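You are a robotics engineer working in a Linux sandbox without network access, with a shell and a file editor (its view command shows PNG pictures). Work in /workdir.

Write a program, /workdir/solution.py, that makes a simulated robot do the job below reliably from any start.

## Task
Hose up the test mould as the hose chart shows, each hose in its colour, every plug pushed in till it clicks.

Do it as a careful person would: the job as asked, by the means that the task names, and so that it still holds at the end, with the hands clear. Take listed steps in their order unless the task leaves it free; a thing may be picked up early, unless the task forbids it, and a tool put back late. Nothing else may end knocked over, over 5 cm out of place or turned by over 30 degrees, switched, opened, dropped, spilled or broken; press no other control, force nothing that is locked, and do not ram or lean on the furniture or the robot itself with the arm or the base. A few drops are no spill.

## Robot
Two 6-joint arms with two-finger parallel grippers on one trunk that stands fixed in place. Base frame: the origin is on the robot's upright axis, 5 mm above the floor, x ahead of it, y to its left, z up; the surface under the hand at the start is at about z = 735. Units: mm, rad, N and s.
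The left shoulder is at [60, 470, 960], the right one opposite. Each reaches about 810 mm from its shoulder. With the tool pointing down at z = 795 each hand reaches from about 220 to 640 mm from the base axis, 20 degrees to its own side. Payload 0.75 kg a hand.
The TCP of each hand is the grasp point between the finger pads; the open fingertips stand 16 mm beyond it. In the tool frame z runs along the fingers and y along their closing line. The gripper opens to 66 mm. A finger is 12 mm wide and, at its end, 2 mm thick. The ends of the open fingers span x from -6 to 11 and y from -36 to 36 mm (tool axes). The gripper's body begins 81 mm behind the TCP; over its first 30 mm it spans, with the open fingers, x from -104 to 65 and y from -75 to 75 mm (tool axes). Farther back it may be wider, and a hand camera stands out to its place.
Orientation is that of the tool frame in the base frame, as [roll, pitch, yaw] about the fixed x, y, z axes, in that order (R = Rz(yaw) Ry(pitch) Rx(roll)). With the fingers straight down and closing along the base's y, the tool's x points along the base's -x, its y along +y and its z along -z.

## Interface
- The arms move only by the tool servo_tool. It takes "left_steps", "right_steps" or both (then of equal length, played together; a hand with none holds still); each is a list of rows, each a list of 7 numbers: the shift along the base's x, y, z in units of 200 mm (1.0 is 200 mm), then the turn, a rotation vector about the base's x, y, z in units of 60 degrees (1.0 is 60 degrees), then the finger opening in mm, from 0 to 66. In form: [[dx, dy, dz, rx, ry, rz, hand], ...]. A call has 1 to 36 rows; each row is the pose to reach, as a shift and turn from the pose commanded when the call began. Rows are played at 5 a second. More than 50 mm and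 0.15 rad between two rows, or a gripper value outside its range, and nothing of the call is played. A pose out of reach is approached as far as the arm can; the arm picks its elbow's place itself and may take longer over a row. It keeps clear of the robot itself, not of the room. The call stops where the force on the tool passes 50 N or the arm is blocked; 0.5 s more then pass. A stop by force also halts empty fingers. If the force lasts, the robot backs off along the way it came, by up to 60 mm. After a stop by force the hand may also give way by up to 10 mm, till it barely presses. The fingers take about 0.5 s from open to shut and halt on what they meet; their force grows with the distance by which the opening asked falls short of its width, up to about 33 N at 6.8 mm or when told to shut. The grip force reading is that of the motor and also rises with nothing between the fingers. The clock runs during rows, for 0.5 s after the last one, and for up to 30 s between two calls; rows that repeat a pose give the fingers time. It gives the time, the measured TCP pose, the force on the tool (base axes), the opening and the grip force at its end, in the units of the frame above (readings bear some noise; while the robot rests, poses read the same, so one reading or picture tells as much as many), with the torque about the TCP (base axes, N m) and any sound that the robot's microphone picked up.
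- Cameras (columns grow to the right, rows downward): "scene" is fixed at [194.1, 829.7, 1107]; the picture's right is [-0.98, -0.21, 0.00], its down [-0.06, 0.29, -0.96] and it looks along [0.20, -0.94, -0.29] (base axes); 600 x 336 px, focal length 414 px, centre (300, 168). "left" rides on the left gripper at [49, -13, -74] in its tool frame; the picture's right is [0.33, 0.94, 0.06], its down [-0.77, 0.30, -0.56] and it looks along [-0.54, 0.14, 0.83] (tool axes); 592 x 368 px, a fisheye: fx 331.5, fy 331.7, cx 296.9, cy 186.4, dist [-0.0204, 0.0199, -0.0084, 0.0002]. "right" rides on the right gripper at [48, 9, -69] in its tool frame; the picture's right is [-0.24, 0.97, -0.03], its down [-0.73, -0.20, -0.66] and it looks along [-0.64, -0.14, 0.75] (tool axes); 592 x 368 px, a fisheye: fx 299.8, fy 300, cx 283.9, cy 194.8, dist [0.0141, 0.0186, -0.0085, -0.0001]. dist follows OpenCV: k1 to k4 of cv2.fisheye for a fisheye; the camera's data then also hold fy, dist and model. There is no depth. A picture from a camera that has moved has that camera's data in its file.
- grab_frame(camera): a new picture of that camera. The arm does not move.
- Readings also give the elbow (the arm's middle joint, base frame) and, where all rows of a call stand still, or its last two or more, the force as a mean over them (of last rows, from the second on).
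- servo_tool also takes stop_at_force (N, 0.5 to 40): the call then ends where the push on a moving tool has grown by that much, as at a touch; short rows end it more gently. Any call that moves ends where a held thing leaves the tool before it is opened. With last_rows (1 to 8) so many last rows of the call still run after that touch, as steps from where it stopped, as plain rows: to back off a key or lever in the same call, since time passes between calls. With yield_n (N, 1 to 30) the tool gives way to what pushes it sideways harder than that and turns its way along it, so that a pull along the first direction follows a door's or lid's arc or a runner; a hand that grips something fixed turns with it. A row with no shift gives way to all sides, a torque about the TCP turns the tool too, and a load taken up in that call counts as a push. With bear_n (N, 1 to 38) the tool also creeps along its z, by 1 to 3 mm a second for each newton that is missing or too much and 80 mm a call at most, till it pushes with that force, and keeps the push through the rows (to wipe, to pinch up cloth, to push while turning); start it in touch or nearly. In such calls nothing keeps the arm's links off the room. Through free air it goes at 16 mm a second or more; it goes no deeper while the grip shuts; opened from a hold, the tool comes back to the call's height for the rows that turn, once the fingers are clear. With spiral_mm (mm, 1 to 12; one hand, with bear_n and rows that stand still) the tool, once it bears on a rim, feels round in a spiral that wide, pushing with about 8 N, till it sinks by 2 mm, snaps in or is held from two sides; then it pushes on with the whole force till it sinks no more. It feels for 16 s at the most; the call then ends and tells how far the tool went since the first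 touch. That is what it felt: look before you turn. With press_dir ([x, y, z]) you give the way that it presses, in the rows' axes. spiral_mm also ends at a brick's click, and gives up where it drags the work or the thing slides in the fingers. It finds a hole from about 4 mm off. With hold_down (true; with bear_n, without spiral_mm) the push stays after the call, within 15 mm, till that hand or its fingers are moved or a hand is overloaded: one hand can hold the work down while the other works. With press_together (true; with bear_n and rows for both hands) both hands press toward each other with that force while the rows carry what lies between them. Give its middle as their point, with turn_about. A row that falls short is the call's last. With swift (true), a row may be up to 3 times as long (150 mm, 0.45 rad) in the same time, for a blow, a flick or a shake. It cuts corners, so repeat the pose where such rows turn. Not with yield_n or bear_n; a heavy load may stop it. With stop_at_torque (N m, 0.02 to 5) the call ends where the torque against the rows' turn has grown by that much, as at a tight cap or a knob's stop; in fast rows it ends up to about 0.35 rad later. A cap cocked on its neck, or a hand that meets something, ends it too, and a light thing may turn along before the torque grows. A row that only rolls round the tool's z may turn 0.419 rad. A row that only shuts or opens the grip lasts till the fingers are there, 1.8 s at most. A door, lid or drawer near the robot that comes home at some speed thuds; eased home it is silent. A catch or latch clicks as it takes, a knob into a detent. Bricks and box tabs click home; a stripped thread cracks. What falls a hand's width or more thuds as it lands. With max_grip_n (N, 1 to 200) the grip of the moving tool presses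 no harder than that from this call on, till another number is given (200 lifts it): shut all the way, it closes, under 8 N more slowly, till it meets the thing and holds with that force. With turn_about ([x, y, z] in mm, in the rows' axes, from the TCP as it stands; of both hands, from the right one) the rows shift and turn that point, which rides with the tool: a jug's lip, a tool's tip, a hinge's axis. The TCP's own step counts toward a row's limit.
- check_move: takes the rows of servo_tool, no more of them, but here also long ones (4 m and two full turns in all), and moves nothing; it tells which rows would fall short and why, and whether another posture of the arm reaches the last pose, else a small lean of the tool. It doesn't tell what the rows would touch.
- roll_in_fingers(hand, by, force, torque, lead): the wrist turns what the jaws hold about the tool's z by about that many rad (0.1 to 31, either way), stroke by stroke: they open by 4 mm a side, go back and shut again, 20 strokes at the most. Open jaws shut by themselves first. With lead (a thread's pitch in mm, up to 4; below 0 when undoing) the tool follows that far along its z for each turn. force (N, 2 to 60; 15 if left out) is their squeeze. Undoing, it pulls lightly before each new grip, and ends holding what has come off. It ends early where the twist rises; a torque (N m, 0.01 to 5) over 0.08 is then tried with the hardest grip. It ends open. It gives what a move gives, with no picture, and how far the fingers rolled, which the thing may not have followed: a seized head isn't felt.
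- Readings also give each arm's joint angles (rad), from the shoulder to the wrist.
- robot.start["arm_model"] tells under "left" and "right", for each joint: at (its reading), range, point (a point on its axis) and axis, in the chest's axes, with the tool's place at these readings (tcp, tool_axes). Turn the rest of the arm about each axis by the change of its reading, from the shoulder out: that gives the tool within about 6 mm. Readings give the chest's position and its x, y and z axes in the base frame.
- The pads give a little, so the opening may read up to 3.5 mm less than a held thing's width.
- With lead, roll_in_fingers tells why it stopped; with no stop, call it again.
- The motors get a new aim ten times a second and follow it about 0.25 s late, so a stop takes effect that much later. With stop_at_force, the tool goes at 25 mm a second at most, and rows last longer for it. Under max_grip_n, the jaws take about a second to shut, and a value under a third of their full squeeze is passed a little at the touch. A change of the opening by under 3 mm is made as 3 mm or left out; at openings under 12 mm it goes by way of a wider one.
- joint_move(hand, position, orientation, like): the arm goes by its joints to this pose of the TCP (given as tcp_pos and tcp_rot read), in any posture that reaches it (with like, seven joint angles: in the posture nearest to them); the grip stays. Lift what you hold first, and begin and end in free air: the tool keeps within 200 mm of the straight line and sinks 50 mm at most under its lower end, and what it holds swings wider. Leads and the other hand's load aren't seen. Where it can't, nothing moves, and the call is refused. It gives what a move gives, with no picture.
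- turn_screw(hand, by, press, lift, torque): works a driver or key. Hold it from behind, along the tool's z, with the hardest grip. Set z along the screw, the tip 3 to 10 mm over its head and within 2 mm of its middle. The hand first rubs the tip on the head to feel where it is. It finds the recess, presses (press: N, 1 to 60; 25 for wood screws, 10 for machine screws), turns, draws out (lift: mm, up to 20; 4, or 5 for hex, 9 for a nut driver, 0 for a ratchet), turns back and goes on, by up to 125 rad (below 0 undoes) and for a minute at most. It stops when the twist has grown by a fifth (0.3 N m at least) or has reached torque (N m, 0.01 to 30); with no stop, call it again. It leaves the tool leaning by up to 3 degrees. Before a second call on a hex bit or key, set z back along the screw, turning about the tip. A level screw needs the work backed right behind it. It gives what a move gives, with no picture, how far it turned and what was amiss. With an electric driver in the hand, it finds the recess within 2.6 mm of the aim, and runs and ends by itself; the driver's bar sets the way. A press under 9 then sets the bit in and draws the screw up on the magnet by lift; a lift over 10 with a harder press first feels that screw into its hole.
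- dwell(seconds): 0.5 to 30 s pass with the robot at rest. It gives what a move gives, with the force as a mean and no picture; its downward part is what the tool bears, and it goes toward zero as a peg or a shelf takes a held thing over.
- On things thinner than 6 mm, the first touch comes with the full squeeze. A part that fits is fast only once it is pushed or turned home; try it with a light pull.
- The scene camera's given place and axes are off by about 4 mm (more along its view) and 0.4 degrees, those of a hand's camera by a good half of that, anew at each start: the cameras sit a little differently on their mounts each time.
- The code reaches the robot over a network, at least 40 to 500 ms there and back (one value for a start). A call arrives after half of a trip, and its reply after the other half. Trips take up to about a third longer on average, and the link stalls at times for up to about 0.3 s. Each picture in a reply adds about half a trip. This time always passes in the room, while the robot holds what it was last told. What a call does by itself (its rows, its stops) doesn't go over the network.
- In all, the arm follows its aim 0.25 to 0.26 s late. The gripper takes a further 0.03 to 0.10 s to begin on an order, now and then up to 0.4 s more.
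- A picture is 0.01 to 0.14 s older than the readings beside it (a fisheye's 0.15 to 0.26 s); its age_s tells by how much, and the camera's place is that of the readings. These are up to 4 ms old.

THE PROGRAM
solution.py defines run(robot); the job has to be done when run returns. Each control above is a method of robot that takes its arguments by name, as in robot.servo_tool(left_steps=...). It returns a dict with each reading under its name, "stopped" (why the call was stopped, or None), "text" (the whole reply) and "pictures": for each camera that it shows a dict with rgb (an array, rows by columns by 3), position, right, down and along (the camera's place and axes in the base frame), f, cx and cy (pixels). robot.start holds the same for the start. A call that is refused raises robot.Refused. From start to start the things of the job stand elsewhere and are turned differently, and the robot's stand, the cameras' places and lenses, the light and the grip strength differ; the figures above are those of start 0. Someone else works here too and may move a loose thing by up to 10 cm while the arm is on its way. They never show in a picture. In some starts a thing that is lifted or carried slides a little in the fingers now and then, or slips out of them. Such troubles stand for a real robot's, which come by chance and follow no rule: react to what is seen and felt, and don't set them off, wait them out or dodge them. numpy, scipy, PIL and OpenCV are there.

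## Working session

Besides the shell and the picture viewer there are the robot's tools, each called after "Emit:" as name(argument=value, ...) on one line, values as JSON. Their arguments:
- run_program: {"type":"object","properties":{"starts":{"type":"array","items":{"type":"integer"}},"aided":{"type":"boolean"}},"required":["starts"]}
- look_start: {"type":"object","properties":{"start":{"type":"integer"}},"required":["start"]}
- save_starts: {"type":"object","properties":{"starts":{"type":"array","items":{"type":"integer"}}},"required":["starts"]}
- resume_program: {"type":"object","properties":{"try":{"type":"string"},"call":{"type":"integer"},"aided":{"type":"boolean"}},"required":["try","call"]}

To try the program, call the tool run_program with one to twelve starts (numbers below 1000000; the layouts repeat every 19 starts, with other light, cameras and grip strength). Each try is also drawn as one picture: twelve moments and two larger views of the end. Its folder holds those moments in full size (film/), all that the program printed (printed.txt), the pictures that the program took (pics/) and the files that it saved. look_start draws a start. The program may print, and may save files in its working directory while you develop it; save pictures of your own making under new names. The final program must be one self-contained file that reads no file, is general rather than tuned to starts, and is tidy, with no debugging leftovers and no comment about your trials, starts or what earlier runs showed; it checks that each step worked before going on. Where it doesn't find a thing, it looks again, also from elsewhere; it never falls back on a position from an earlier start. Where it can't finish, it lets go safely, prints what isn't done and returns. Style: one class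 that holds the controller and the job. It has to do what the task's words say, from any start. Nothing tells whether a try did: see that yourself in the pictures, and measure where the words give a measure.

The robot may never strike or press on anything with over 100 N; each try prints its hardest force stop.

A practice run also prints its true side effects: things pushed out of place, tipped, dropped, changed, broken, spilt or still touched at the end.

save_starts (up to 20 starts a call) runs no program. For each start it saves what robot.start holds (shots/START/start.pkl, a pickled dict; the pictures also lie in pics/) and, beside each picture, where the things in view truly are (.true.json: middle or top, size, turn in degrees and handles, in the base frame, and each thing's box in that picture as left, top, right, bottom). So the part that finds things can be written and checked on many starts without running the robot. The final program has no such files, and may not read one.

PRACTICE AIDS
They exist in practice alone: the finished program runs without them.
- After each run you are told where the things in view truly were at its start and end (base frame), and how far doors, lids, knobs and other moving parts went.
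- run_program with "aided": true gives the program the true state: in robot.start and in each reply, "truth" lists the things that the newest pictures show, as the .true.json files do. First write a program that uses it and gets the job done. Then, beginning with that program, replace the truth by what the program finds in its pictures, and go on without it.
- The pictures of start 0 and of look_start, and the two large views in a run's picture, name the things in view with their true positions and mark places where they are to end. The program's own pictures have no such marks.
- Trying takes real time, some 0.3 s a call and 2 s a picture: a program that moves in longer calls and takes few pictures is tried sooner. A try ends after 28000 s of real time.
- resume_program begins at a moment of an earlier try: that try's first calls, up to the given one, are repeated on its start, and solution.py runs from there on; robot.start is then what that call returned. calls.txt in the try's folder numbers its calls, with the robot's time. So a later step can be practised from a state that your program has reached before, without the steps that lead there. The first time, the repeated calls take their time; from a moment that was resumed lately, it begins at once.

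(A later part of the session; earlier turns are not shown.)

```bash
cd /workdir && cat src/80_handle* src/90_job*
```

```text
    # ---------------------------------------------------------------- handling

    def above(self, hand, pos, axes):
        """The pose over this one that passes the hoses that are plugged in, leant less if the wrist needs it."""
        pos = pos + UP * max(self.table + CARRY_HEIGHT - pos[2], 0)
        leans = np.radians(np.arange(0, 31, 5))
        axes = axes @ turn(np.outer(leans, [0, 1, 0]))
        return pos, axes[np.argmin(leans + 5 * ramp(self.room(hand, pos, axes), 0.06, -0.3))]

    def carry(self, hand, *poses):
        """Move with something in the hand; tells whether it came along without catching."""
        return self.move(hand, *poses, step=16, rest=3, stop_at_force=CATCH_FORCE)

    def let_go(self, hand):
        self.stay(hand, 2, 30)
        self.released, axes = self.pose(hand)
        pos = self.released + 50 * self.way_out(axes)
        self.move(hand, (pos, axes), self.above(hand, pos + 40 * UP, axes), step=16)

    def holds_plug(self, hand):
        return 13.5 < self.width(hand) / self.scale < 20.5

    def sight_plug(self, step, points):
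        """The plug as it is seen from close above it, or None if it has gone."""
        hand, axes = step.hand, tool_axes(step.plug.heading, step.pitch)
        pos = step.plug.place - axes @ HOLD + 70 * self.way_out(axes) + self.sidestep(step.plug, axes, points)[1]
        opening = 66 if self.hand_clearance(pos, axes, 66) > 10 else 30
        self.move(hand, self.above(hand, pos + 40 * UP, axes), self.above(hand, pos, axes), opening=opening, rest=5)
        self.note('VIEW hover')  #D
        view = self.look(hand)
        for spread in ((4, 4, 5, 2.5, 2.5), (12, 10, 6, 5, 2.5)):
            plug = self.fit_plug(step.plug, [view], spread)
            self.note('sight', (plug.place - step.plug.place).round(), np.degrees([plug.heading - step.plug.heading, plug.tilt]).round(), round(plug.place[2] - self.table), round(plug.score, 2))  #D
            if plug.score > LEAST_MATCH and not any(plug.overlaps(self.seated(socket)) for socket in self.filled):
                return plug
        return None

    def grip(self, hand, plug, radius, axes, points, squeeze):
        """Come down round a plug or a piece of hose, easing aside the hoses overhead, and shut the fingers.

        Gives the shift that leads out from under those hoses."""
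        (along, across), (right, left) = self.sidestep(plug, axes, points), self.gaps(plug, radius, points)
        pos, way = plug.place - 2 * plug.axis + (left - right) / 2 * axes[:, 1] - axes @ HOLD, self.way_out(axes)
        out, near = along + across, pos + 25 * way
        if np.linalg.norm(across) < 8:
            near += along                                            # a hose that hangs low is pushed along lower down
        self.move(hand, self.above(hand, pos + out + 55 * way, axes), opening=left + right, rest=2)
        self.move(hand, (pos + out + 55 * way, axes), (pos + out + 25 * way, axes), (near, axes), step=12, rest=3)
        self.trim(hand, near, axes)
        if out.any():
            self.move(hand, (near - 13 * way, axes), (pos + 12 * way, axes), step=6, rest=3)
        self.move(hand, (pos + 10 * way, axes), (pos, axes), (pos - 4 * UP, axes), step=6, rest=3)
        self.note('down', (self.pose(hand)[0] - pos).round(1), self.force(hand).round(), round(left + right), 'side', round(along @ plug.axis), round(across @ axes[:, 1]))  #D
        if self.pose(hand)[0][2] > pos[2] + 2:
            self.move(hand, (pos - 4 * UP, axes), step=3, rest=3)
        self.stay(hand, 3, 0, max_grip_n=squeeze)
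        return out

    def take(self, hand, plug, pitch, points):
        """Grip the plug's sleeve and lift it; gives how it lies in the tool frame, or None if that failed."""
        radius = PLUG_RADIUS * self.scale
        if plug.place[2] < self.table + radius + 5:
            plug = replace(plug, place=np.r_[plug.place[:2], self.table + radius], tilt=plug.tilt * (abs(plug.tilt) > 0.1))
        out = self.grip(hand, plug, radius, tool_axes(plug.heading, pitch + plug.tilt), points, FULL_SQUEEZE)
        pos, axes = self.pose(hand)
        held = replace(plug.moved(-pos @ axes, axes.T), heading=np.pi)
        held.place[1] = 0
        self.note('grip', self.width(hand), round(self.scale, 3), held.place.round(1), np.degrees(held.tilt).round(1))  #D
        if not self.holds_plug(hand):
            return None
        low = pos + out + UP * max(self.table + 15 - plug.place[2], 0)
        if self.carry(hand, (low, axes), self.above(hand, low + 50 * self.way_out(axes), axes)) and self.holds_plug(hand):
            return held
        self.note('lost', self.width(hand), self.force(hand))  #D
        self.move(hand, (low + 10 * UP, axes), step=12)
        return None

    def tip(self, plug):
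        return plug.place + NIPPLE_END * self.scale * plug.axis

    def inspect(self, view, held):
        """How the plug lies in the tool frame now, or None if it isn't properly held."""
        frame = self.pose_at(view["hand"], view["joints"])
        for spread in ((4, 1, 4, 0.7, 3), (7, 1, 7, 1, 7)):
            seen = self.fit_plug(held, [view], spread, frame)
            self.note('inspect', view['opening'], (np.array([held.axis, [0, 1, 0], np.cross(held.axis, [0, 1, 0])]) @ (self.tip(seen) - self.tip(held))).round(1), np.degrees([seen.heading - np.pi, seen.tilt - held.tilt]).round(1), round(seen.score, 2))  #D
            if seen.score > LEAST_MATCH + 0.08:
                return seen
        return seen if seen.score > LEAST_MATCH else None

    def bore_offset(self, view, socket):
        """How far a close view shows the socket's bore from where it is mapped."""
        steps = 0.25 * np.array([UP, level(self.heading + np.pi / 2)])
        offsets = (np.moveaxis(np.indices((129, 129)), 0, -1) - 64) @ steps
        likeness, _ = self.bore_likeness(view, self.sockets[socket] + offsets, 0.25)
        self.note('bore', offsets.reshape(-1, 3)[likeness.argmax()].round(1), likeness.max().round(2))  #D
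        return offsets.reshape(-1, 3)[likeness.argmax()] * (likeness.max() > 0.65)

    def push(self, hand, tip, pos, axes):
        """Feel for the socket that the tip meets at this pose and press the plug home; tells whether it clicked.

        The arm is far softer sideways than lengthwise, so each joint is led by what it yields to the force."""
        frame = self.row_frame()[1]
        ahead, aim = frame[:, 0], pos + axes @ tip

        def gone():
            at, at_axes = self.pose(hand)
            return (at + at_axes @ tip - aim) @ frame

        for depth in (-16, -9, -4, 0, 2, 4):
            self.move(hand, (pos + depth * ahead, axes), step=4, rest=3)
            self.note('  step', depth, gone().round(1), (self.force(hand) @ frame).round())  #D
            if (depth > -9 and gone()[0] < depth - 1.3) or (depth > -16 and np.hypot(*gone()[1:]) > 6):
                break
        slack, depths = self.slack[hand], []
        for force in PUSH_FORCES:
            self.lean(hand, self.joints_for(hand, pos + frame @ gone() + ahead, axes) + slack + self.give(hand, tip, force * ahead))
            self.note('  lean', force, gone().round(1), np.degrees(rotvec(self.pose(hand)[1] @ axes.T) @ frame).round(1), (self.force(hand) @ frame).round(), self.width(hand))  #D
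            depths.append(gone()[0])
            clicked = "snap" in self.reply["text"]
            on_rim = force >= 12 and depths[-1] < np.clip(depths[0] + 2, 3.5, 6)
            if clicked or on_rim or depths[-1] > 22 or np.hypot(*gone()[1:]) > 6:
                break
        self.note('pushed', clicked, force, gone().round(1))  #D
        self.lean(hand, self.joints_for(hand, pos + frame @ gone(), axes))
        return clicked

    def bring(self, hand, held, socket):
        """Carry the held plug over the hoses and down before its socket; tells whether it got there."""
        ahead, (at, at_axes) = level(self.heading), self.pose(hand)
        pos, axes, _ = self.insertion(hand, socket, self.tip(held), held.tilt)
        back = at - max(75 - self.before_row(at), 0) * ahead
        return self.carry(hand, self.above(hand, back, at_axes), self.above(hand, pos - 50 * ahead, axes), (pos - 42 * ahead, axes))

    def plug_in(self, hand, held, socket):
        """Aim the held plug at the bore and push, a little off that aim after a miss; tells whether it clicked."""
        ahead, left, _ = self.row_frame()[1].T
        aims = list(AIMS)
        for _ in range(len(AIMS) + 3):
            pos, axes, strain = self.insertion(hand, socket, self.tip(held), held.tilt)
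            if not aims or strain > 15 or not self.holds_plug(hand):
                break
            self.move(hand, (pos - 42 * ahead, axes), (pos - 28 * ahead, axes), step=10, rest=5)
            self.note('VIEW bore', held.place.round(2).tolist(), round(held.tilt, 4), held.colour)  #D
            view, before = self.look(hand), held
            held = self.inspect(view, before)
            if not held:
                break
            if abs(held.tilt - before.tilt) < 0.08 and np.linalg.norm(self.tip(held) - self.tip(before)) < 6:
                pos, axes, _ = self.insertion(hand, socket, self.tip(held), held.tilt)
                change = aims.pop(0)
                pos = pos + self.bore_offset(view, socket) + (self.aim[hand] + change) @ [SIDE[hand] * left, UP]
                self.note('aim', (self.aim[hand] + change) * [SIDE[hand], 1])  #D
                if self.push(hand, self.tip(held), pos, axes):
                    self.aim[hand] += 0.4 * change
                    return True
                self.move(hand, (self.pose(hand)[0] - 35 * ahead, axes), step=6)
        return False

    def put_down(self, step, held):
        """Lay the held plug on a free spot near its socket."""
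        hand, (pos, axes) = step.hand, self.free_spot(step, held)
        self.note('put down', pos.round())  #D
        self.carry(hand, self.above(hand, *self.pose(hand)), self.above(hand, pos, axes), (pos, axes))

    def connect(self, step):
        """Put one plug into its socket; tells whether it clicked."""
        hand, points, clicked = step.hand, self.obstacles(step.hose, step.plug.place), False
        self.note('STEP', step.socket, hand, round(np.degrees(step.pitch)), step.plug.place.round(), round(np.degrees(step.plug.heading)))  #D
        plug = self.sight_plug(step, points)
        held = plug and self.take(hand, plug, step.pitch, points)
        if held:
            pos, axes = self.pose(hand)
            if not self.bring(hand, held, step.socket):
                self.note('lost on the way', self.width(hand), self.force(hand))  #D
                if self.width(hand) > 3:
                    self.carry(hand, self.above(hand, *self.pose(hand)), (pos, axes), (pos - 50 * UP, axes))
            elif self.plug_in(hand, held, step.socket):
                clicked = True
            elif self.holds_plug(hand):
                self.put_down(step, held)
        self.let_go(hand)
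        return clicked

    def drag(self, step):
        """Draw a plug that can't be taken where it lies along the table, by its hose; gives the hand used."""
        hand, hold, pitch = self.hose_hold(step)
        self.note('SHIFT', step.socket, hand, step.plug.place.round(), hold.place.round())  #D
        axes = tool_axes(hold.heading, pitch)
        self.move(hand, self.above(hand, hold.place + 110 * UP, axes))
        self.grip(hand, hold, HOSE_RADIUS + 2, axes, self.obstacles(step.hose, hold.place), HOSE_SQUEEZE)
        self.note('hose grip', self.width(hand))  #D
        if 2 < self.width(hand) < 10:
            pos = self.pose(hand)[0] + 8 * UP
            shift = self.best_drag(step, hand, pos, axes)
            self.note('hose drag', shift.round())  #D
            self.carry(hand, (pos, axes), (pos + shift, axes))
        self.let_go(hand)
        return hand

    # ---------------------------------------------------------------- the job

    def station(self, hand, y, heading, ahead=0, outward=0):
        target = np.array([370 + ahead, SIDE[hand] * (y + outward), self.table])
        return self.viewpoint(hand, target, 370, *np.radians([SIDE[hand] * heading, -25]))[0]

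    def travel(self, hand, pose):
        """Take the empty hand to a pose. If a hose hangs on it, point the fingers at the sockets and draw them out of it."""
        self.move(hand, pose, opening=66, rest=5)
        if self.filled and (self.reply["stopped"] or np.linalg.norm(self.force(hand)) > CATCH_FORCE):
            self.note('CAUGHT', self.force(hand))  #D
            anchor = min((self.sockets[name] for name in self.filled), key=lambda at: np.linalg.norm(at - self.released))
            for distance in (230, 430):
                self.move(hand, self.viewpoint(hand, anchor, distance, self.heading, 0.5)[0], step=16)
            self.move(hand, pose, rest=5)

    def withdraw(self, hand):
        self.travel(hand, self.station(hand, *STATIONS[-1]))

    def survey(self, first, attempt):
        """Pictures of the whole table from above, from other places at each attempt; both hands end out of the way."""
        views = []
        for hand in sorted(HANDS, key=lambda hand: hand != first):
            for station in STATIONS:
                self.travel(hand, self.station(hand, *station, *SURVEY_SHIFTS[attempt % len(SURVEY_SHIFTS)]))
                views.append(self.look(hand))
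        return views

    def view_row(self, hand, middle, heading):
        """Close pictures of this hand's half of the row of sockets, and of the table before it."""
        side, left = SIDE[hand], level(heading + np.pi / 2)
        views = [self.look_at(hand, middle + side * along * left, distance, *np.radians([side * swing, pitch, side * roll]) + [heading, 0, 0])
                 for along, distance, swing, pitch, roll in ROW_VIEWS]
        views += [self.look_at(hand, np.array([400, side * y, self.table]), 260, *np.radians([-20 * side, -15])) for y in (380, 190, 0)]
        self.withdraw(hand)
        return views

    def find_row(self, attempt):
        """Calibrate the arms and find the sockets; tells whether that worked."""
        for hand in HANDS:
            self.withdraw(hand)
        views = self.survey("left", attempt)
        for hand in HANDS:
            own = [view for view in views if view["hand"] == hand]
            self.learn_fingers(hand, own)
            self.learn_table_colour(hand, own)
        row = self.find_blocks(views)
        if not row:
            return False
        for hand in HANDS:
            views += self.view_row(hand, *row)
            own = [view for view in views if view["hand"] == hand]
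            self.learn_fingers(hand, own)
            self.learn_seat(hand, own)
        counts = self.calibrate(views)
        self.note('cal', counts)  #D
        return np.median(counts) > 20 and any(self.find_sockets(views, *guess) for guess in (self.find_blocks(views), row) if guess)

    def hose_up(self):
        """Look the table over and put one plug in, again and again, till all are in or nothing helps."""
        hand, setbacks = "left", 0
        for _ in range(MOST_ROUNDS):
            self.keep()  #D
            views = self.survey(hand, setbacks)
            if not self.find_hoses(views):
                self.note('AGAIN')  #D
                self.find_hoses(views + self.survey(hand, setbacks + 1))
            if len(self.filled) == len(SOCKETS) or setbacks > MOST_SETBACKS:
                return
            step, setbacks = self.plan(), setbacks + 1
            if not step:
                continue
            hand = step.hand
            self.failures[step.socket] += 1
            tries = self.failures[step.socket]
            if step.strain > 10 or tries % 3 == 0 or (tries == 1 and self.is_penned(step, step.plug.place)):
                hand = self.drag(step)
            elif self.connect(step):
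                self.filled.add(step.socket)
                self.failures[step.socket] = setbacks = 0

    def run(self):
        try:
            if any(self.find_row(attempt) for attempt in range(len(SURVEY_SHIFTS))):
                self.hose_up()
            else:
                print("The sockets weren't found.")
        except self.robot.Refused as refusal:
            print("The robot refused a move:", refusal)
        for hand in HANDS:
            if self.opening[hand] < 30:
                self.let_go(hand)
            self.withdraw(hand)
        for link, colour in CHART.items():
            if not self.filled >= set(link):
                print(f"Not done: the {colour} hose from {link[0]} to {link[1]}.")
        self.note('END', ''.join(sorted(self.filled)))  #D
```

```bash
cd /workdir && cat src/00_head.py src/10_kin.py src/20_motion.py src/30_cam.py
```

```text
"""Hose up the test mould: A-1 and B-3 in blue, 2-5 in yellow, 4-C and 6-D in red."""
import itertools
from collections import Counter, namedtuple
from dataclasses import dataclass, replace

import cv2
import numpy as np
from scipy import ndimage
from scipy.optimize import least_squares, minimize
from scipy.spatial import cKDTree
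from scipy.spatial.transform import Rotation

CHART = {"A1": "blue", "B3": "blue", "25": "yellow", "4C": "red", "6D": "red"}
SOCKETS = "AB123456CD"                                   # from the robot's left to its right
SOCKET_PITCH, SOCKET_HEIGHT = 52.6, 47.5                 # at a scale of 1, like the plug's sizes
MOULD_BOX = (15, -178, -60), (200, 178, 43)
BLOCK_BOX = (16, -62, -60), (85, 62, 38)
SOCKET_BOX = (-1, -12, -12), (20, 12, 12)
PLUGGED_BOX = (-33, -11, -11), (20, 11, 11)
COLOURS, YELLOW = ("blue", "yellow", "red"), 1
PLUG_RADIUS, NUT_END, NIPPLE_END = 8.5, 21.0, 34.0       # the ends as seen from the sleeve's middle
PLUG_BODY = np.array([(28, 0), (17, 5), (17, -5), (5, 4.5), (5, -4.5), (-7, 4.5), (-7, -4.5)])
LEVER = 20.0                                             # a plug's turns are counted in mm at this radius
AREA = (80.0, -680.0), (700.0, 680.0)                     # in which hoses are looked for
CELL, LOWEST_LAYER = np.array([2.0, 2.0, 6.0]), -3.0     # of the hose map
HOSE_RADIUS, HOSE_LENGTH = 3.8, 387.0                    # the length from plug to plug
REST_SPAN = 120.0, 185.0                                 # how far aside of a seated plug the other one comes to rest
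WORST_HOSE = 26.0                                        # the highest cost of a course that is believed
STATIONS = (40, -20), (160, -10), (280, 0), (380, 0), (490, 0)  # of the survey: y and heading, for the left hand
SURVEY_SHIFTS = (0, 0), (50, 50), (-50, -40), (30, 110)   # ahead and outward, for looking again
ROW_VIEWS = [(0, 230, -30, 0, -10), (40, 190, 10, 20, -15), (110, 185, -35, 15, 0),  # place along the row,
             (130, 195, 40, 20, -10), (200, 250, 0, -5, 10),                         # distance, heading,
             (285, 190, -25, 15, 15), (255, 195, 35, 15, -10)]                       # pitch and roll
ROW_BOX = 73, 81, 761                                    # points ahead, up and along, at which bores are looked for
AIMS = np.array([(0, 0), (0.6, -1.6), (0.8, 1.6), (-1.8, 0),          # outward and up from the hand's usual aim,
                 (2.4, 0), (-1, -3), (-1, 3)])                        # try by try
LEAST_MATCH = 0.24                                       # of an outline with a close view, to be a plug
CARRY_HEIGHT = 88.0                                      # of the tool over the table
CATCH_FORCE = 30.0                                       # at which a carried hose is taken to have caught
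FULL_SQUEEZE, HOSE_SQUEEZE = 200, 12
PUSH_FORCES = 3, 6, 9, 12, 15, 19, 23, 27, 31, 35, 39
MOST_ROUNDS, MOST_SETBACKS = 40, 9                        # in all, and in a row
HANDS = ("left", "right")
SIDE = {"left": 1, "right": -1}
JOINTS = [0, 1, 3, 4, 5, 6]                              # the readings that are real joints
JOINT_PLAY = np.array([3.5, 13, 10, 2, 2, 4]) / 1000     # rad by which friction lets a joint trail
JOINT_GIVE = np.array([13, 3.5, 4.4, 18, 7, 50]) / 1e6    # rad by which a joint yields to 1 N mm
ERROR_SPREAD = np.r_[np.radians([0.4] * 3 + [2.5] * 3), [0.8] * 3, np.radians([0.3] * 3), [4.0] * 3]
WRIST_PLAY = np.radians(0.4)                             # by which a wrist joint sits anew in each pose
RAY_NOISE = 0.003                                        # rad by which a ray may miss its landmark
FINGER_CORNER = np.array([7.6, 34.0, 17.6])              # of an open fingertip, in the tool frame
HOLD = np.array([5.0, 0.0, 8.5])                         # where a plug's axis passes between the pads
FINGER_SHAPE = (17, 10, 0, 2), (-63, 24, -25, 37)        # z, greatest and least x, thickness: tip and root
UP = np.array([0.0, 0.0, 1.0])
BASE = np.zeros(3), np.eye(3)


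def unit(v):
    return v / np.maximum(np.linalg.norm(v, axis=-1, keepdims=True), 1e-9)


def turn(rotvec):
    """Rotation matrices of rotation vectors."""
    rotvec = np.asarray(rotvec, float)
    return Rotation.from_rotvec(rotvec.reshape(-1, 3)).as_matrix().reshape(rotvec.shape + (3,))


def rotvec(matrix):
    return Rotation.from_matrix(matrix).as_rotvec()


def apply(matrix, v):
    return np.einsum("...ij,...j->...i", matrix, v)


def wrap(angle):
    return (angle + np.pi) % (2 * np.pi) - np.pi


def ramp(value, zero, one):
    return np.clip((value - zero) / (one - zero), 0, 1)


def peaks(values, size, least):
    """Indices of the local maxima, highest first."""
    found = np.argwhere((values == ndimage.maximum_filter(values, size)) & (values > least))
    return sorted(map(tuple, found), key=lambda index: -values[index])


def level(heading):
    """The level unit vector of a heading."""
    return np.stack([np.cos(heading), np.sin(heading), np.zeros_like(heading)], -1)


def direction(heading, tilt):
    return level(heading) * np.cos(tilt)[..., None] + UP * np.sin(tilt)[..., None]


def plug_outline():
    """A plug's edges as seen from its side. Each row: the point (along, across, toward the eye), the way out, is it brass."""
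    rows = [[x, side * radius, 0, 0, side, 0, brass] for side in (-1, 1)
            for back, front, count, radius, brass in ((-26, -20, 3, 3.65, 0), (-9, 8, 7, 8.1, 0), (13, 19, 2, 9.2, 1))
            for x in np.linspace(back, front, count)]
    for x, radius, angles, brass in ((-10.7, 8.1, np.r_[95:146:10, 215:266:10], 0), (10.7, 8.1, np.r_[-65:66:10], 0),
                                     (33.3, 3.7, np.r_[-60:61:24], 1)):
        rows += [[x, radius * y, radius * z, 0.7 * np.copysign(z, x), y, 0.7 * z, brass] for z, y, _ in level(np.radians(angles))]
    rows += [[20.8, side * y, z, 0.5, side * out, 0.5, 1] for side in (-1, 1) for y, z, out in ((3.2, 8, 0), (5.4, 6.6, 0.7), (7.5, 2.9, 0.7))]
    return np.array(rows)


OUTLINE = plug_outline()


def tool_axes(heading, pitch, roll=0.0):
    """Fingers down, then leant forward by pitch, rolled about the heading and turned to it."""
    x, y, z = np.eye(3)
    return (turn(np.multiply.outer(heading, z)) @ turn(np.multiply.outer(roll, x))
            @ turn(np.multiply.outer(pitch, -y)) @ np.diag([-1.0, 1.0, -1.0]))


@dataclass(eq=False)
class Plug:
    """A plug's colour (an index into COLOURS), the middle of its sleeve and the way it points."""
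    colour: int
    place: np.ndarray
    heading: float
    tilt: float = 0.0
    score: float = 0.0
    socket: str = ""                                     # in which it sits, if any

    @property
    def axis(self):
        return direction(self.heading, self.tilt)

    def moved(self, pos, axes):
        """The plug, given in a frame that has this pose, as it lies outside of that frame."""
        x, y, z = axes @ self.axis
        return replace(self, place=pos + axes @ self.place, heading=np.arctan2(y, x), tilt=np.arcsin(z))

    def nudged(self, x):
        """The plug shifted and turned by five amounts in about mm."""
        return replace(self, place=self.place + x[:3], heading=self.heading + x[3] / LEVER, tilt=self.tilt + x[4] / LEVER)

    def overlaps(self, other):
        apart = np.linalg.norm((self.place - other.place) * [1, 1, 0.5])
        return self.colour == other.colour and apart < 10 and self.axis @ other.axis > 0.5


@dataclass(eq=False)
class Hose:
    """Two plugs, the course from the first to the second, and how ill that fits the pictures."""
    ends: tuple
    course: np.ndarray
    cost: float

    @property
    def points(self):
        """Points that cover it from end to end when each is as thick as a hose."""
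        first, second = (end.place + PLUG_BODY @ [end.axis, level(end.heading + np.pi / 2)] for end in self.ends)
        return np.vstack([first, self.course, second[::-1]])

    @property
    def sockets(self):
        return {end.socket for end in self.ends if end.socket}


Step = namedtuple("Step", "hose plug socket hand pitch strain")


class HoseJob:
    """Controller and job. Poses are true poses in the base frame unless called 'read'."""

    def __init__(self, robot):
        self.robot = robot
        self.reply = robot.start
        self.chain = {h: self.read_chain(h) for h in HANDS}
        self.mount = {h: self.read_mount(h) for h in HANDS}
        self.seat = {h: np.zeros(3) for h in HANDS}      # how far the camera sits off its stated place
        self.errors = {h: np.zeros(15) for h in HANDS}   # joint offsets, camera shift and turn, arm shift
        self.play = {h: JOINT_PLAY.copy() for h in HANDS}
        self.slack = {h: np.zeros(6) for h in HANDS}     # how far each joint trails its command
        self.aim = {h: np.array([0.6, -0.4]) for h in HANDS}  # outward and up from where a bore is seen
        self.opening = {h: 66.0 for h in HANDS}
        self.free = {}                                   # pixels that the open fingers leave free
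        self.ground = {}                                 # the table's colour to each camera
        self.sockets, self.heading = {}, 0.0             # the faces' middles, and the way into them
        self.filled = set()                              # the sockets in which a plug has clicked
        self.hose_map, self.hoses = None, []             # as the last survey showed them
        self.released = np.zeros(3)                      # where a hand last let go
        self.failures = Counter()                        # by socket
        self.table, self.scale = 742.0, 1.0              # first guesses, till the sockets are found

    # ---------------------------------------------------------------- kinematics

    def read_chain(self, hand):
        """The arm's axes, points and tool pose with all joints at zero."""
        model = self.robot.start["arm_model"][hand]
        chest = np.array(self.robot.start["chest position"])
        axes = unit(np.array(model["axis"])[JOINTS])
        points = np.vstack([np.array(model["point"])[JOINTS], model["tcp"]]) + chest
        tool = turn(rotvec(np.array(model["tool_axes"]).T))
        for j, angle in enumerate(np.array(model["at"])[JOINTS]):
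            back = turn(-angle * axes[j])
            axes[j:] = axes[j:] @ back.T
            points[j:] = points[j] + (points[j:] - points[j]) @ back.T
            tool = back @ tool
        return dict(axes=axes, points=points, tool=tool, range=np.array(model["range"])[JOINTS])

    def read_mount(self, hand):
        """The camera's stated place and axes in the tool frame."""
        pos, axes = self.forward(hand, np.array(self.robot.start["arm_model"][hand]["at"])[JOINTS])
        picture = self.robot.start["pictures"][hand]
        return axes.T @ (picture["position"] - pos), axes.T @ self.stated_axes(picture)

    @staticmethod
    def stated_axes(picture):
        return turn(rotvec(np.column_stack([picture["right"], picture["down"], picture["along"]])))

    def forward(self, hand, q):
        """Tool position and axes for joint angles (any number of leading dimensions)."""
        chain = self.chain[hand]
        pos, axes = chain["points"][6], chain["tool"]
        for j in range(5, -1, -1):
            step = turn(q[..., j, None] * chain["axes"][j])
            pos = chain["points"][j] + apply(step, pos - chain["points"][j])
            axes = step @ axes
        return pos, axes

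    def inverse(self, hand, pos, axes):
        """Joint angles, elbow up and wrist bent down; the elbow is straight where out of reach."""
        chain = self.chain[hand]
        a, p = chain["axes"], chain["points"]
        ahead = unit(np.cross(a[1], UP))
        upper, fore = (complex(v @ UP, v @ ahead) for v in (p[2] - p[1], p[4] - p[2]))
        reach = pos - apply(axes, chain["tool"].T @ (p[6] - p[4])) - p[1]
        q0 = np.arctan2(reach @ np.cross(a[0], ahead), reach @ ahead)
        span = reach[..., 2] + 1j * np.hypot(reach[..., 0], reach[..., 1])
        cos_bend = (abs(span) ** 2 - abs(upper) ** 2 - abs(fore) ** 2) / (2 * abs(upper * fore))
        q2 = np.arccos(np.clip(cos_bend, -1, 1)) - np.angle(fore / upper)
        q1 = np.angle(span / (upper + fore * np.exp(1j * q2)))
        arm = turn(np.multiply.outer(q0, a[0])) @ turn(np.multiply.outer(q1 + q2, a[1]))
        basis = np.column_stack([np.cross(a[4], a[3]), a[4], a[3]])
        m = basis.T @ np.swapaxes(arm, -1, -2) @ axes @ chain["tool"].T @ basis
        q3 = np.arctan2(m[..., 1, 2], m[..., 0, 2])
        q4 = np.arctan2(np.hypot(m[..., 0, 2], m[..., 1, 2]), m[..., 2, 2])
        q5 = np.arctan2(m[..., 2, 1], -m[..., 2, 0]) * np.sign(a[5] @ a[3])
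        return np.stack([q0, q1, q2, q3, q4, q5], -1)

    def pose_at(self, hand, joints, errors=None):
        """The true tool pose at these read joint angles."""
        errors = self.errors[hand] if errors is None else errors
        pos, axes = self.forward(hand, joints + errors[:6])
        return pos + errors[12:], axes

    def joints_for(self, hand, pos, axes):
        """The joint angles that are read at this true tool pose."""
        return self.inverse(hand, pos - self.errors[hand][12:], axes) - self.errors[hand][:6]

    def room(self, hand, pos, axes):
        """Rad left to the nearest joint limit, the straight elbow or the straight wrist."""
        q = self.joints_for(hand, pos, axes)
        low, high = self.chain[hand]["range"].T.copy()
        low[2:5], high[3] = (0.3, -2.1, 0.15), 2.1
        return np.minimum(q - low, high - q - 0.03).min(-1)

    def read_joints(self, hand):
        axes = Rotation.from_euler("xyz", self.reply[hand + "_tcp_rot"]).as_matrix()
        return self.inverse(hand, np.array(self.reply[hand + "_tcp_pos"]), axes)

    def pose(self, hand):
        return self.pose_at(hand, self.read_joints(hand))

    def force(self, hand):
        return np.array(self.reply[hand + "_wrist_force"])

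    def width(self, hand):
        return self.reply[hand + "_grip_width"]

    # ---------------------------------------------------------------- motion

    def send(self, hand, commands, opening=None, **options):
        """Play joint commands (read angles, one per row); tells whether all rows were played."""
        pos0, axes0 = self.forward(hand, self.read_joints(hand) + self.slack[hand])
        pos, axes = self.forward(hand, commands)
        if opening is not None:
            self.opening[hand] = float(opening)
        rows = np.column_stack([(pos - pos0) / 200, rotvec(axes @ axes0.T) / np.radians(60),
                                np.full(len(pos), self.opening[hand])])
        self.reply = self.robot.servo_tool(**{hand + "_steps": rows.tolist()}, **options)
        if self.reply["stopped"]:
            self.slack[hand] = np.zeros(6)
        return not self.reply["stopped"] and "out of reach" not in self.reply["text"]

    def follow(self, hand, path, opening=None, rest=1, **options):
        """Go through read joint angles, one set per row, leading each joint by its friction."""
        play = self.play[hand]
        for part in np.array_split(path, len(path) // 30 + 1):
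            slack = aim = self.slack[hand]
            last, commands = self.read_joints(hand), []
            for q in [*part] + rest * [part[-1]]:
                moves = np.abs(q - last) > 0.0015
                aim = np.where(moves, np.sign(q - last) * play, aim)
                slack = slack + np.clip(aim - slack, -play, play)
                last = np.where(moves, q, last)
                commands.append(last + slack)
            if not self.send(hand, np.array(commands), opening, **options):
                return False
            self.slack[hand] = slack
        return True

    def route(self, hand, start, end, step):
        """Joint angles, a row apart, from pose to pose: straight if the joints allow it."""
        shift, swing = end[0] - start[0], rotvec(end[1] @ start[1].T)
        part = np.linspace(0, 1, 200)[:, None]
        pos, axes = start[0] + part * shift, turn(part * swing) @ start[1]
        path, room = self.joints_for(hand, pos, axes), self.room(hand, pos, axes)
        if room.min() < min(room[0], room[-1], 0.05) - 0.02:
            path = path[0] + part * (path[-1] - path[0])
            pos, axes = self.pose_at(hand, path)
        rows = np.max([np.linalg.norm(np.diff(pos, axis=0), axis=1) / step,
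                       np.linalg.norm(rotvec(axes[1:] @ np.swapaxes(axes[:-1], 1, 2)), axis=1) / 0.1,
                       np.abs(np.diff(path, axis=0)).max(1) / 0.18], axis=0)
        rows = np.r_[0, np.cumsum(rows + 1e-9)]
        marks = np.linspace(0, rows[-1], int(rows[-1]) + 2)[1:]
        return np.column_stack([np.interp(marks, rows, q) for q in path.T])

    def move(self, hand, *poses, step=32.0, opening=None, **options):
        """Go through the poses; tells whether the tool got to the last one unhindered."""
        corners = [self.pose(hand), *poses]
        path = np.vstack([self.route(hand, a, b, step) for a, b in zip(corners, corners[1:])])
        return self.follow(hand, path, opening, **options)

    def trim(self, hand, pos, axes, within=1.3, tries=4):
        """Work off what friction and sag have left between the tool and a pose."""
        for _ in range(tries):
            at, at_axes = self.pose(hand)
            self.note('trim', (at - pos).round(1), np.degrees(rotvec(at_axes @ axes.T)).round(1), (self.play[hand] * 1e3).round(1))  #D
            if np.linalg.norm(at - pos) < within and np.linalg.norm(rotvec(at_axes @ axes.T)) < 0.02:
                return True
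            before, slack = self.read_joints(hand), self.slack[hand]
            wanted = self.joints_for(hand, pos, axes) - before
            if not self.move(hand, (pos, axes), rest=3):
                return False
            short = (wanted - (self.read_joints(hand) - before)) * np.sign(wanted)
            reversed_ = (np.abs(wanted) > 0.0015) & (slack * np.sign(wanted) < -0.8 * self.play[hand])
            play = np.clip(self.play[hand] + [0.25, 0.25, 0.25, 0, 0, 0] * short * reversed_, 0.4 * JOINT_PLAY, 1.8 * JOINT_PLAY)
            self.slack[hand] *= play / self.play[hand]
            self.play[hand] = play
        return False

    def give(self, hand, point, force):
        """How far the joints trail their commands when a point of the tool pushes with this force."""
        pos, axes = self.pose_at(hand, self.read_joints(hand) + 1e-4 * np.eye(7, 6))
        places = pos + axes @ point
        return JOINT_GIVE * ((places[:6] - places[6]) @ force) / 1e-4

    def lean(self, hand, command):
        """Ease the joints' commands over to these, with the tool in touch."""
        start = self.read_joints(hand) + self.slack[hand]
        rows = max(4, int(np.abs(command - start).max() / 0.03))
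        if self.send(hand, np.vstack([np.linspace(start, command, rows + 1)[1:], command, command])):
            self.slack[hand] = command - self.read_joints(hand)

    def stay(self, hand, rows, opening=None, **options):
        return self.send(hand, np.tile(self.read_joints(hand) + self.slack[hand], (rows, 1)), opening, **options)

    # ---------------------------------------------------------------- cameras

    def look(self, hand):
        """A picture of the hand's camera, with the read joint angles at which it was taken."""
        view = dict(self.robot.grab_frame(camera=hand)["pictures"][hand], hand=hand, opening=self.width(hand))
        axes = self.stated_axes(view) @ self.mount[hand][1].T
        view["joints"] = self.inverse(hand, view["position"] - axes @ self.mount[hand][0], axes)
        return view

    def camera_at(self, hand, joints, errors=None):
        errors = self.errors[hand] if errors is None else errors
        pos, axes = self.pose_at(hand, joints, errors)
        place, lean = self.mount[hand]
        return pos + apply(axes, place + self.seat[hand] + errors[6:9]), axes @ turn(errors[9:12]) @ lean

    def camera(self, view):
        return self.camera_at(view["hand"], view["joints"])

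    @staticmethod
    def lens(view, angle):
        """Fisheye radius per radian off the axis."""
        return np.polyval([*view["dist"][::-1], 1.0], angle ** 2)

    def project(self, view, points):
        """Pixels (column, row) of points."""
        place, axes = self.camera(view)
        local = (points - place) @ axes
        off = np.maximum(np.hypot(local[..., 0], local[..., 1]), 1e-9)
        angle = np.minimum(np.arctan2(off, local[..., 2]), 1.5)
        gain = (angle * self.lens(view, angle) / off)[..., None]
        return local[..., :2] * gain * [view["f"], view["fy"]] + [view["cx"] - 0.5, view["cy"] - 0.5]

    def local_rays(self, view, pixels):
        """Unit rays through pixels, in the camera's axes."""
        xy = (np.asarray(pixels) + 0.5 - [view["cx"], view["cy"]]) / [view["f"], view["fy"]]
        angle = radius = np.linalg.norm(xy, axis=-1, keepdims=True)
        for _ in range(6):
            angle = radius / self.lens(view, angle)
        return np.concatenate([unit(xy) * np.sin(angle), np.cos(angle)], -1)

    def on_plane(self, view, pixels, point, normal=UP):
        """Where the rays through pixels meet a plane."""
        place, axes = self.camera(view)
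        rays = self.local_rays(view, pixels) @ axes.T
        return place + rays * (((point - place) @ normal) / (rays @ normal))[..., None]

    def sample(self, view, image, points):
        """Values of an image of this view at a grid of points; zero outside the picture."""
        return cv2.remap(image, self.project(view, points).astype(np.float32), None, cv2.INTER_LINEAR)

    def viewpoint(self, hand, target, distance, heading, pitch, roll=0.0):
        """The reachable pose nearest to the wished lean that shows the target between the fingers."""
        steps = np.radians(np.arange(-40, 41, 8))
        change = np.array(list(itertools.product(steps, repeat=3)))
        axes = tool_axes(*(change + [heading, pitch, roll]).T)
        place = self.mount[hand][0]
        pos = target - axes @ (place + distance * unit([0, 0, 14] - place))
        lack = np.maximum(0.15 - self.room(hand, pos, axes), 0)
        low = np.maximum(self.table + 122 - pos[:, 2], 0)
        cost = change ** 2 @ [0.5, 1, 1] + 30 * lack + 0.1 * low
        best = np.argmin(cost)
        return (pos[best], axes[best]), cost[best]

    def look_at(self, hand, target, distance, heading, pitch, roll=0.0):
        self.move(hand, self.viewpoint(hand, target, distance, heading, pitch, roll)[0], opening=66, rest=5)
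        return self.look(hand)
```

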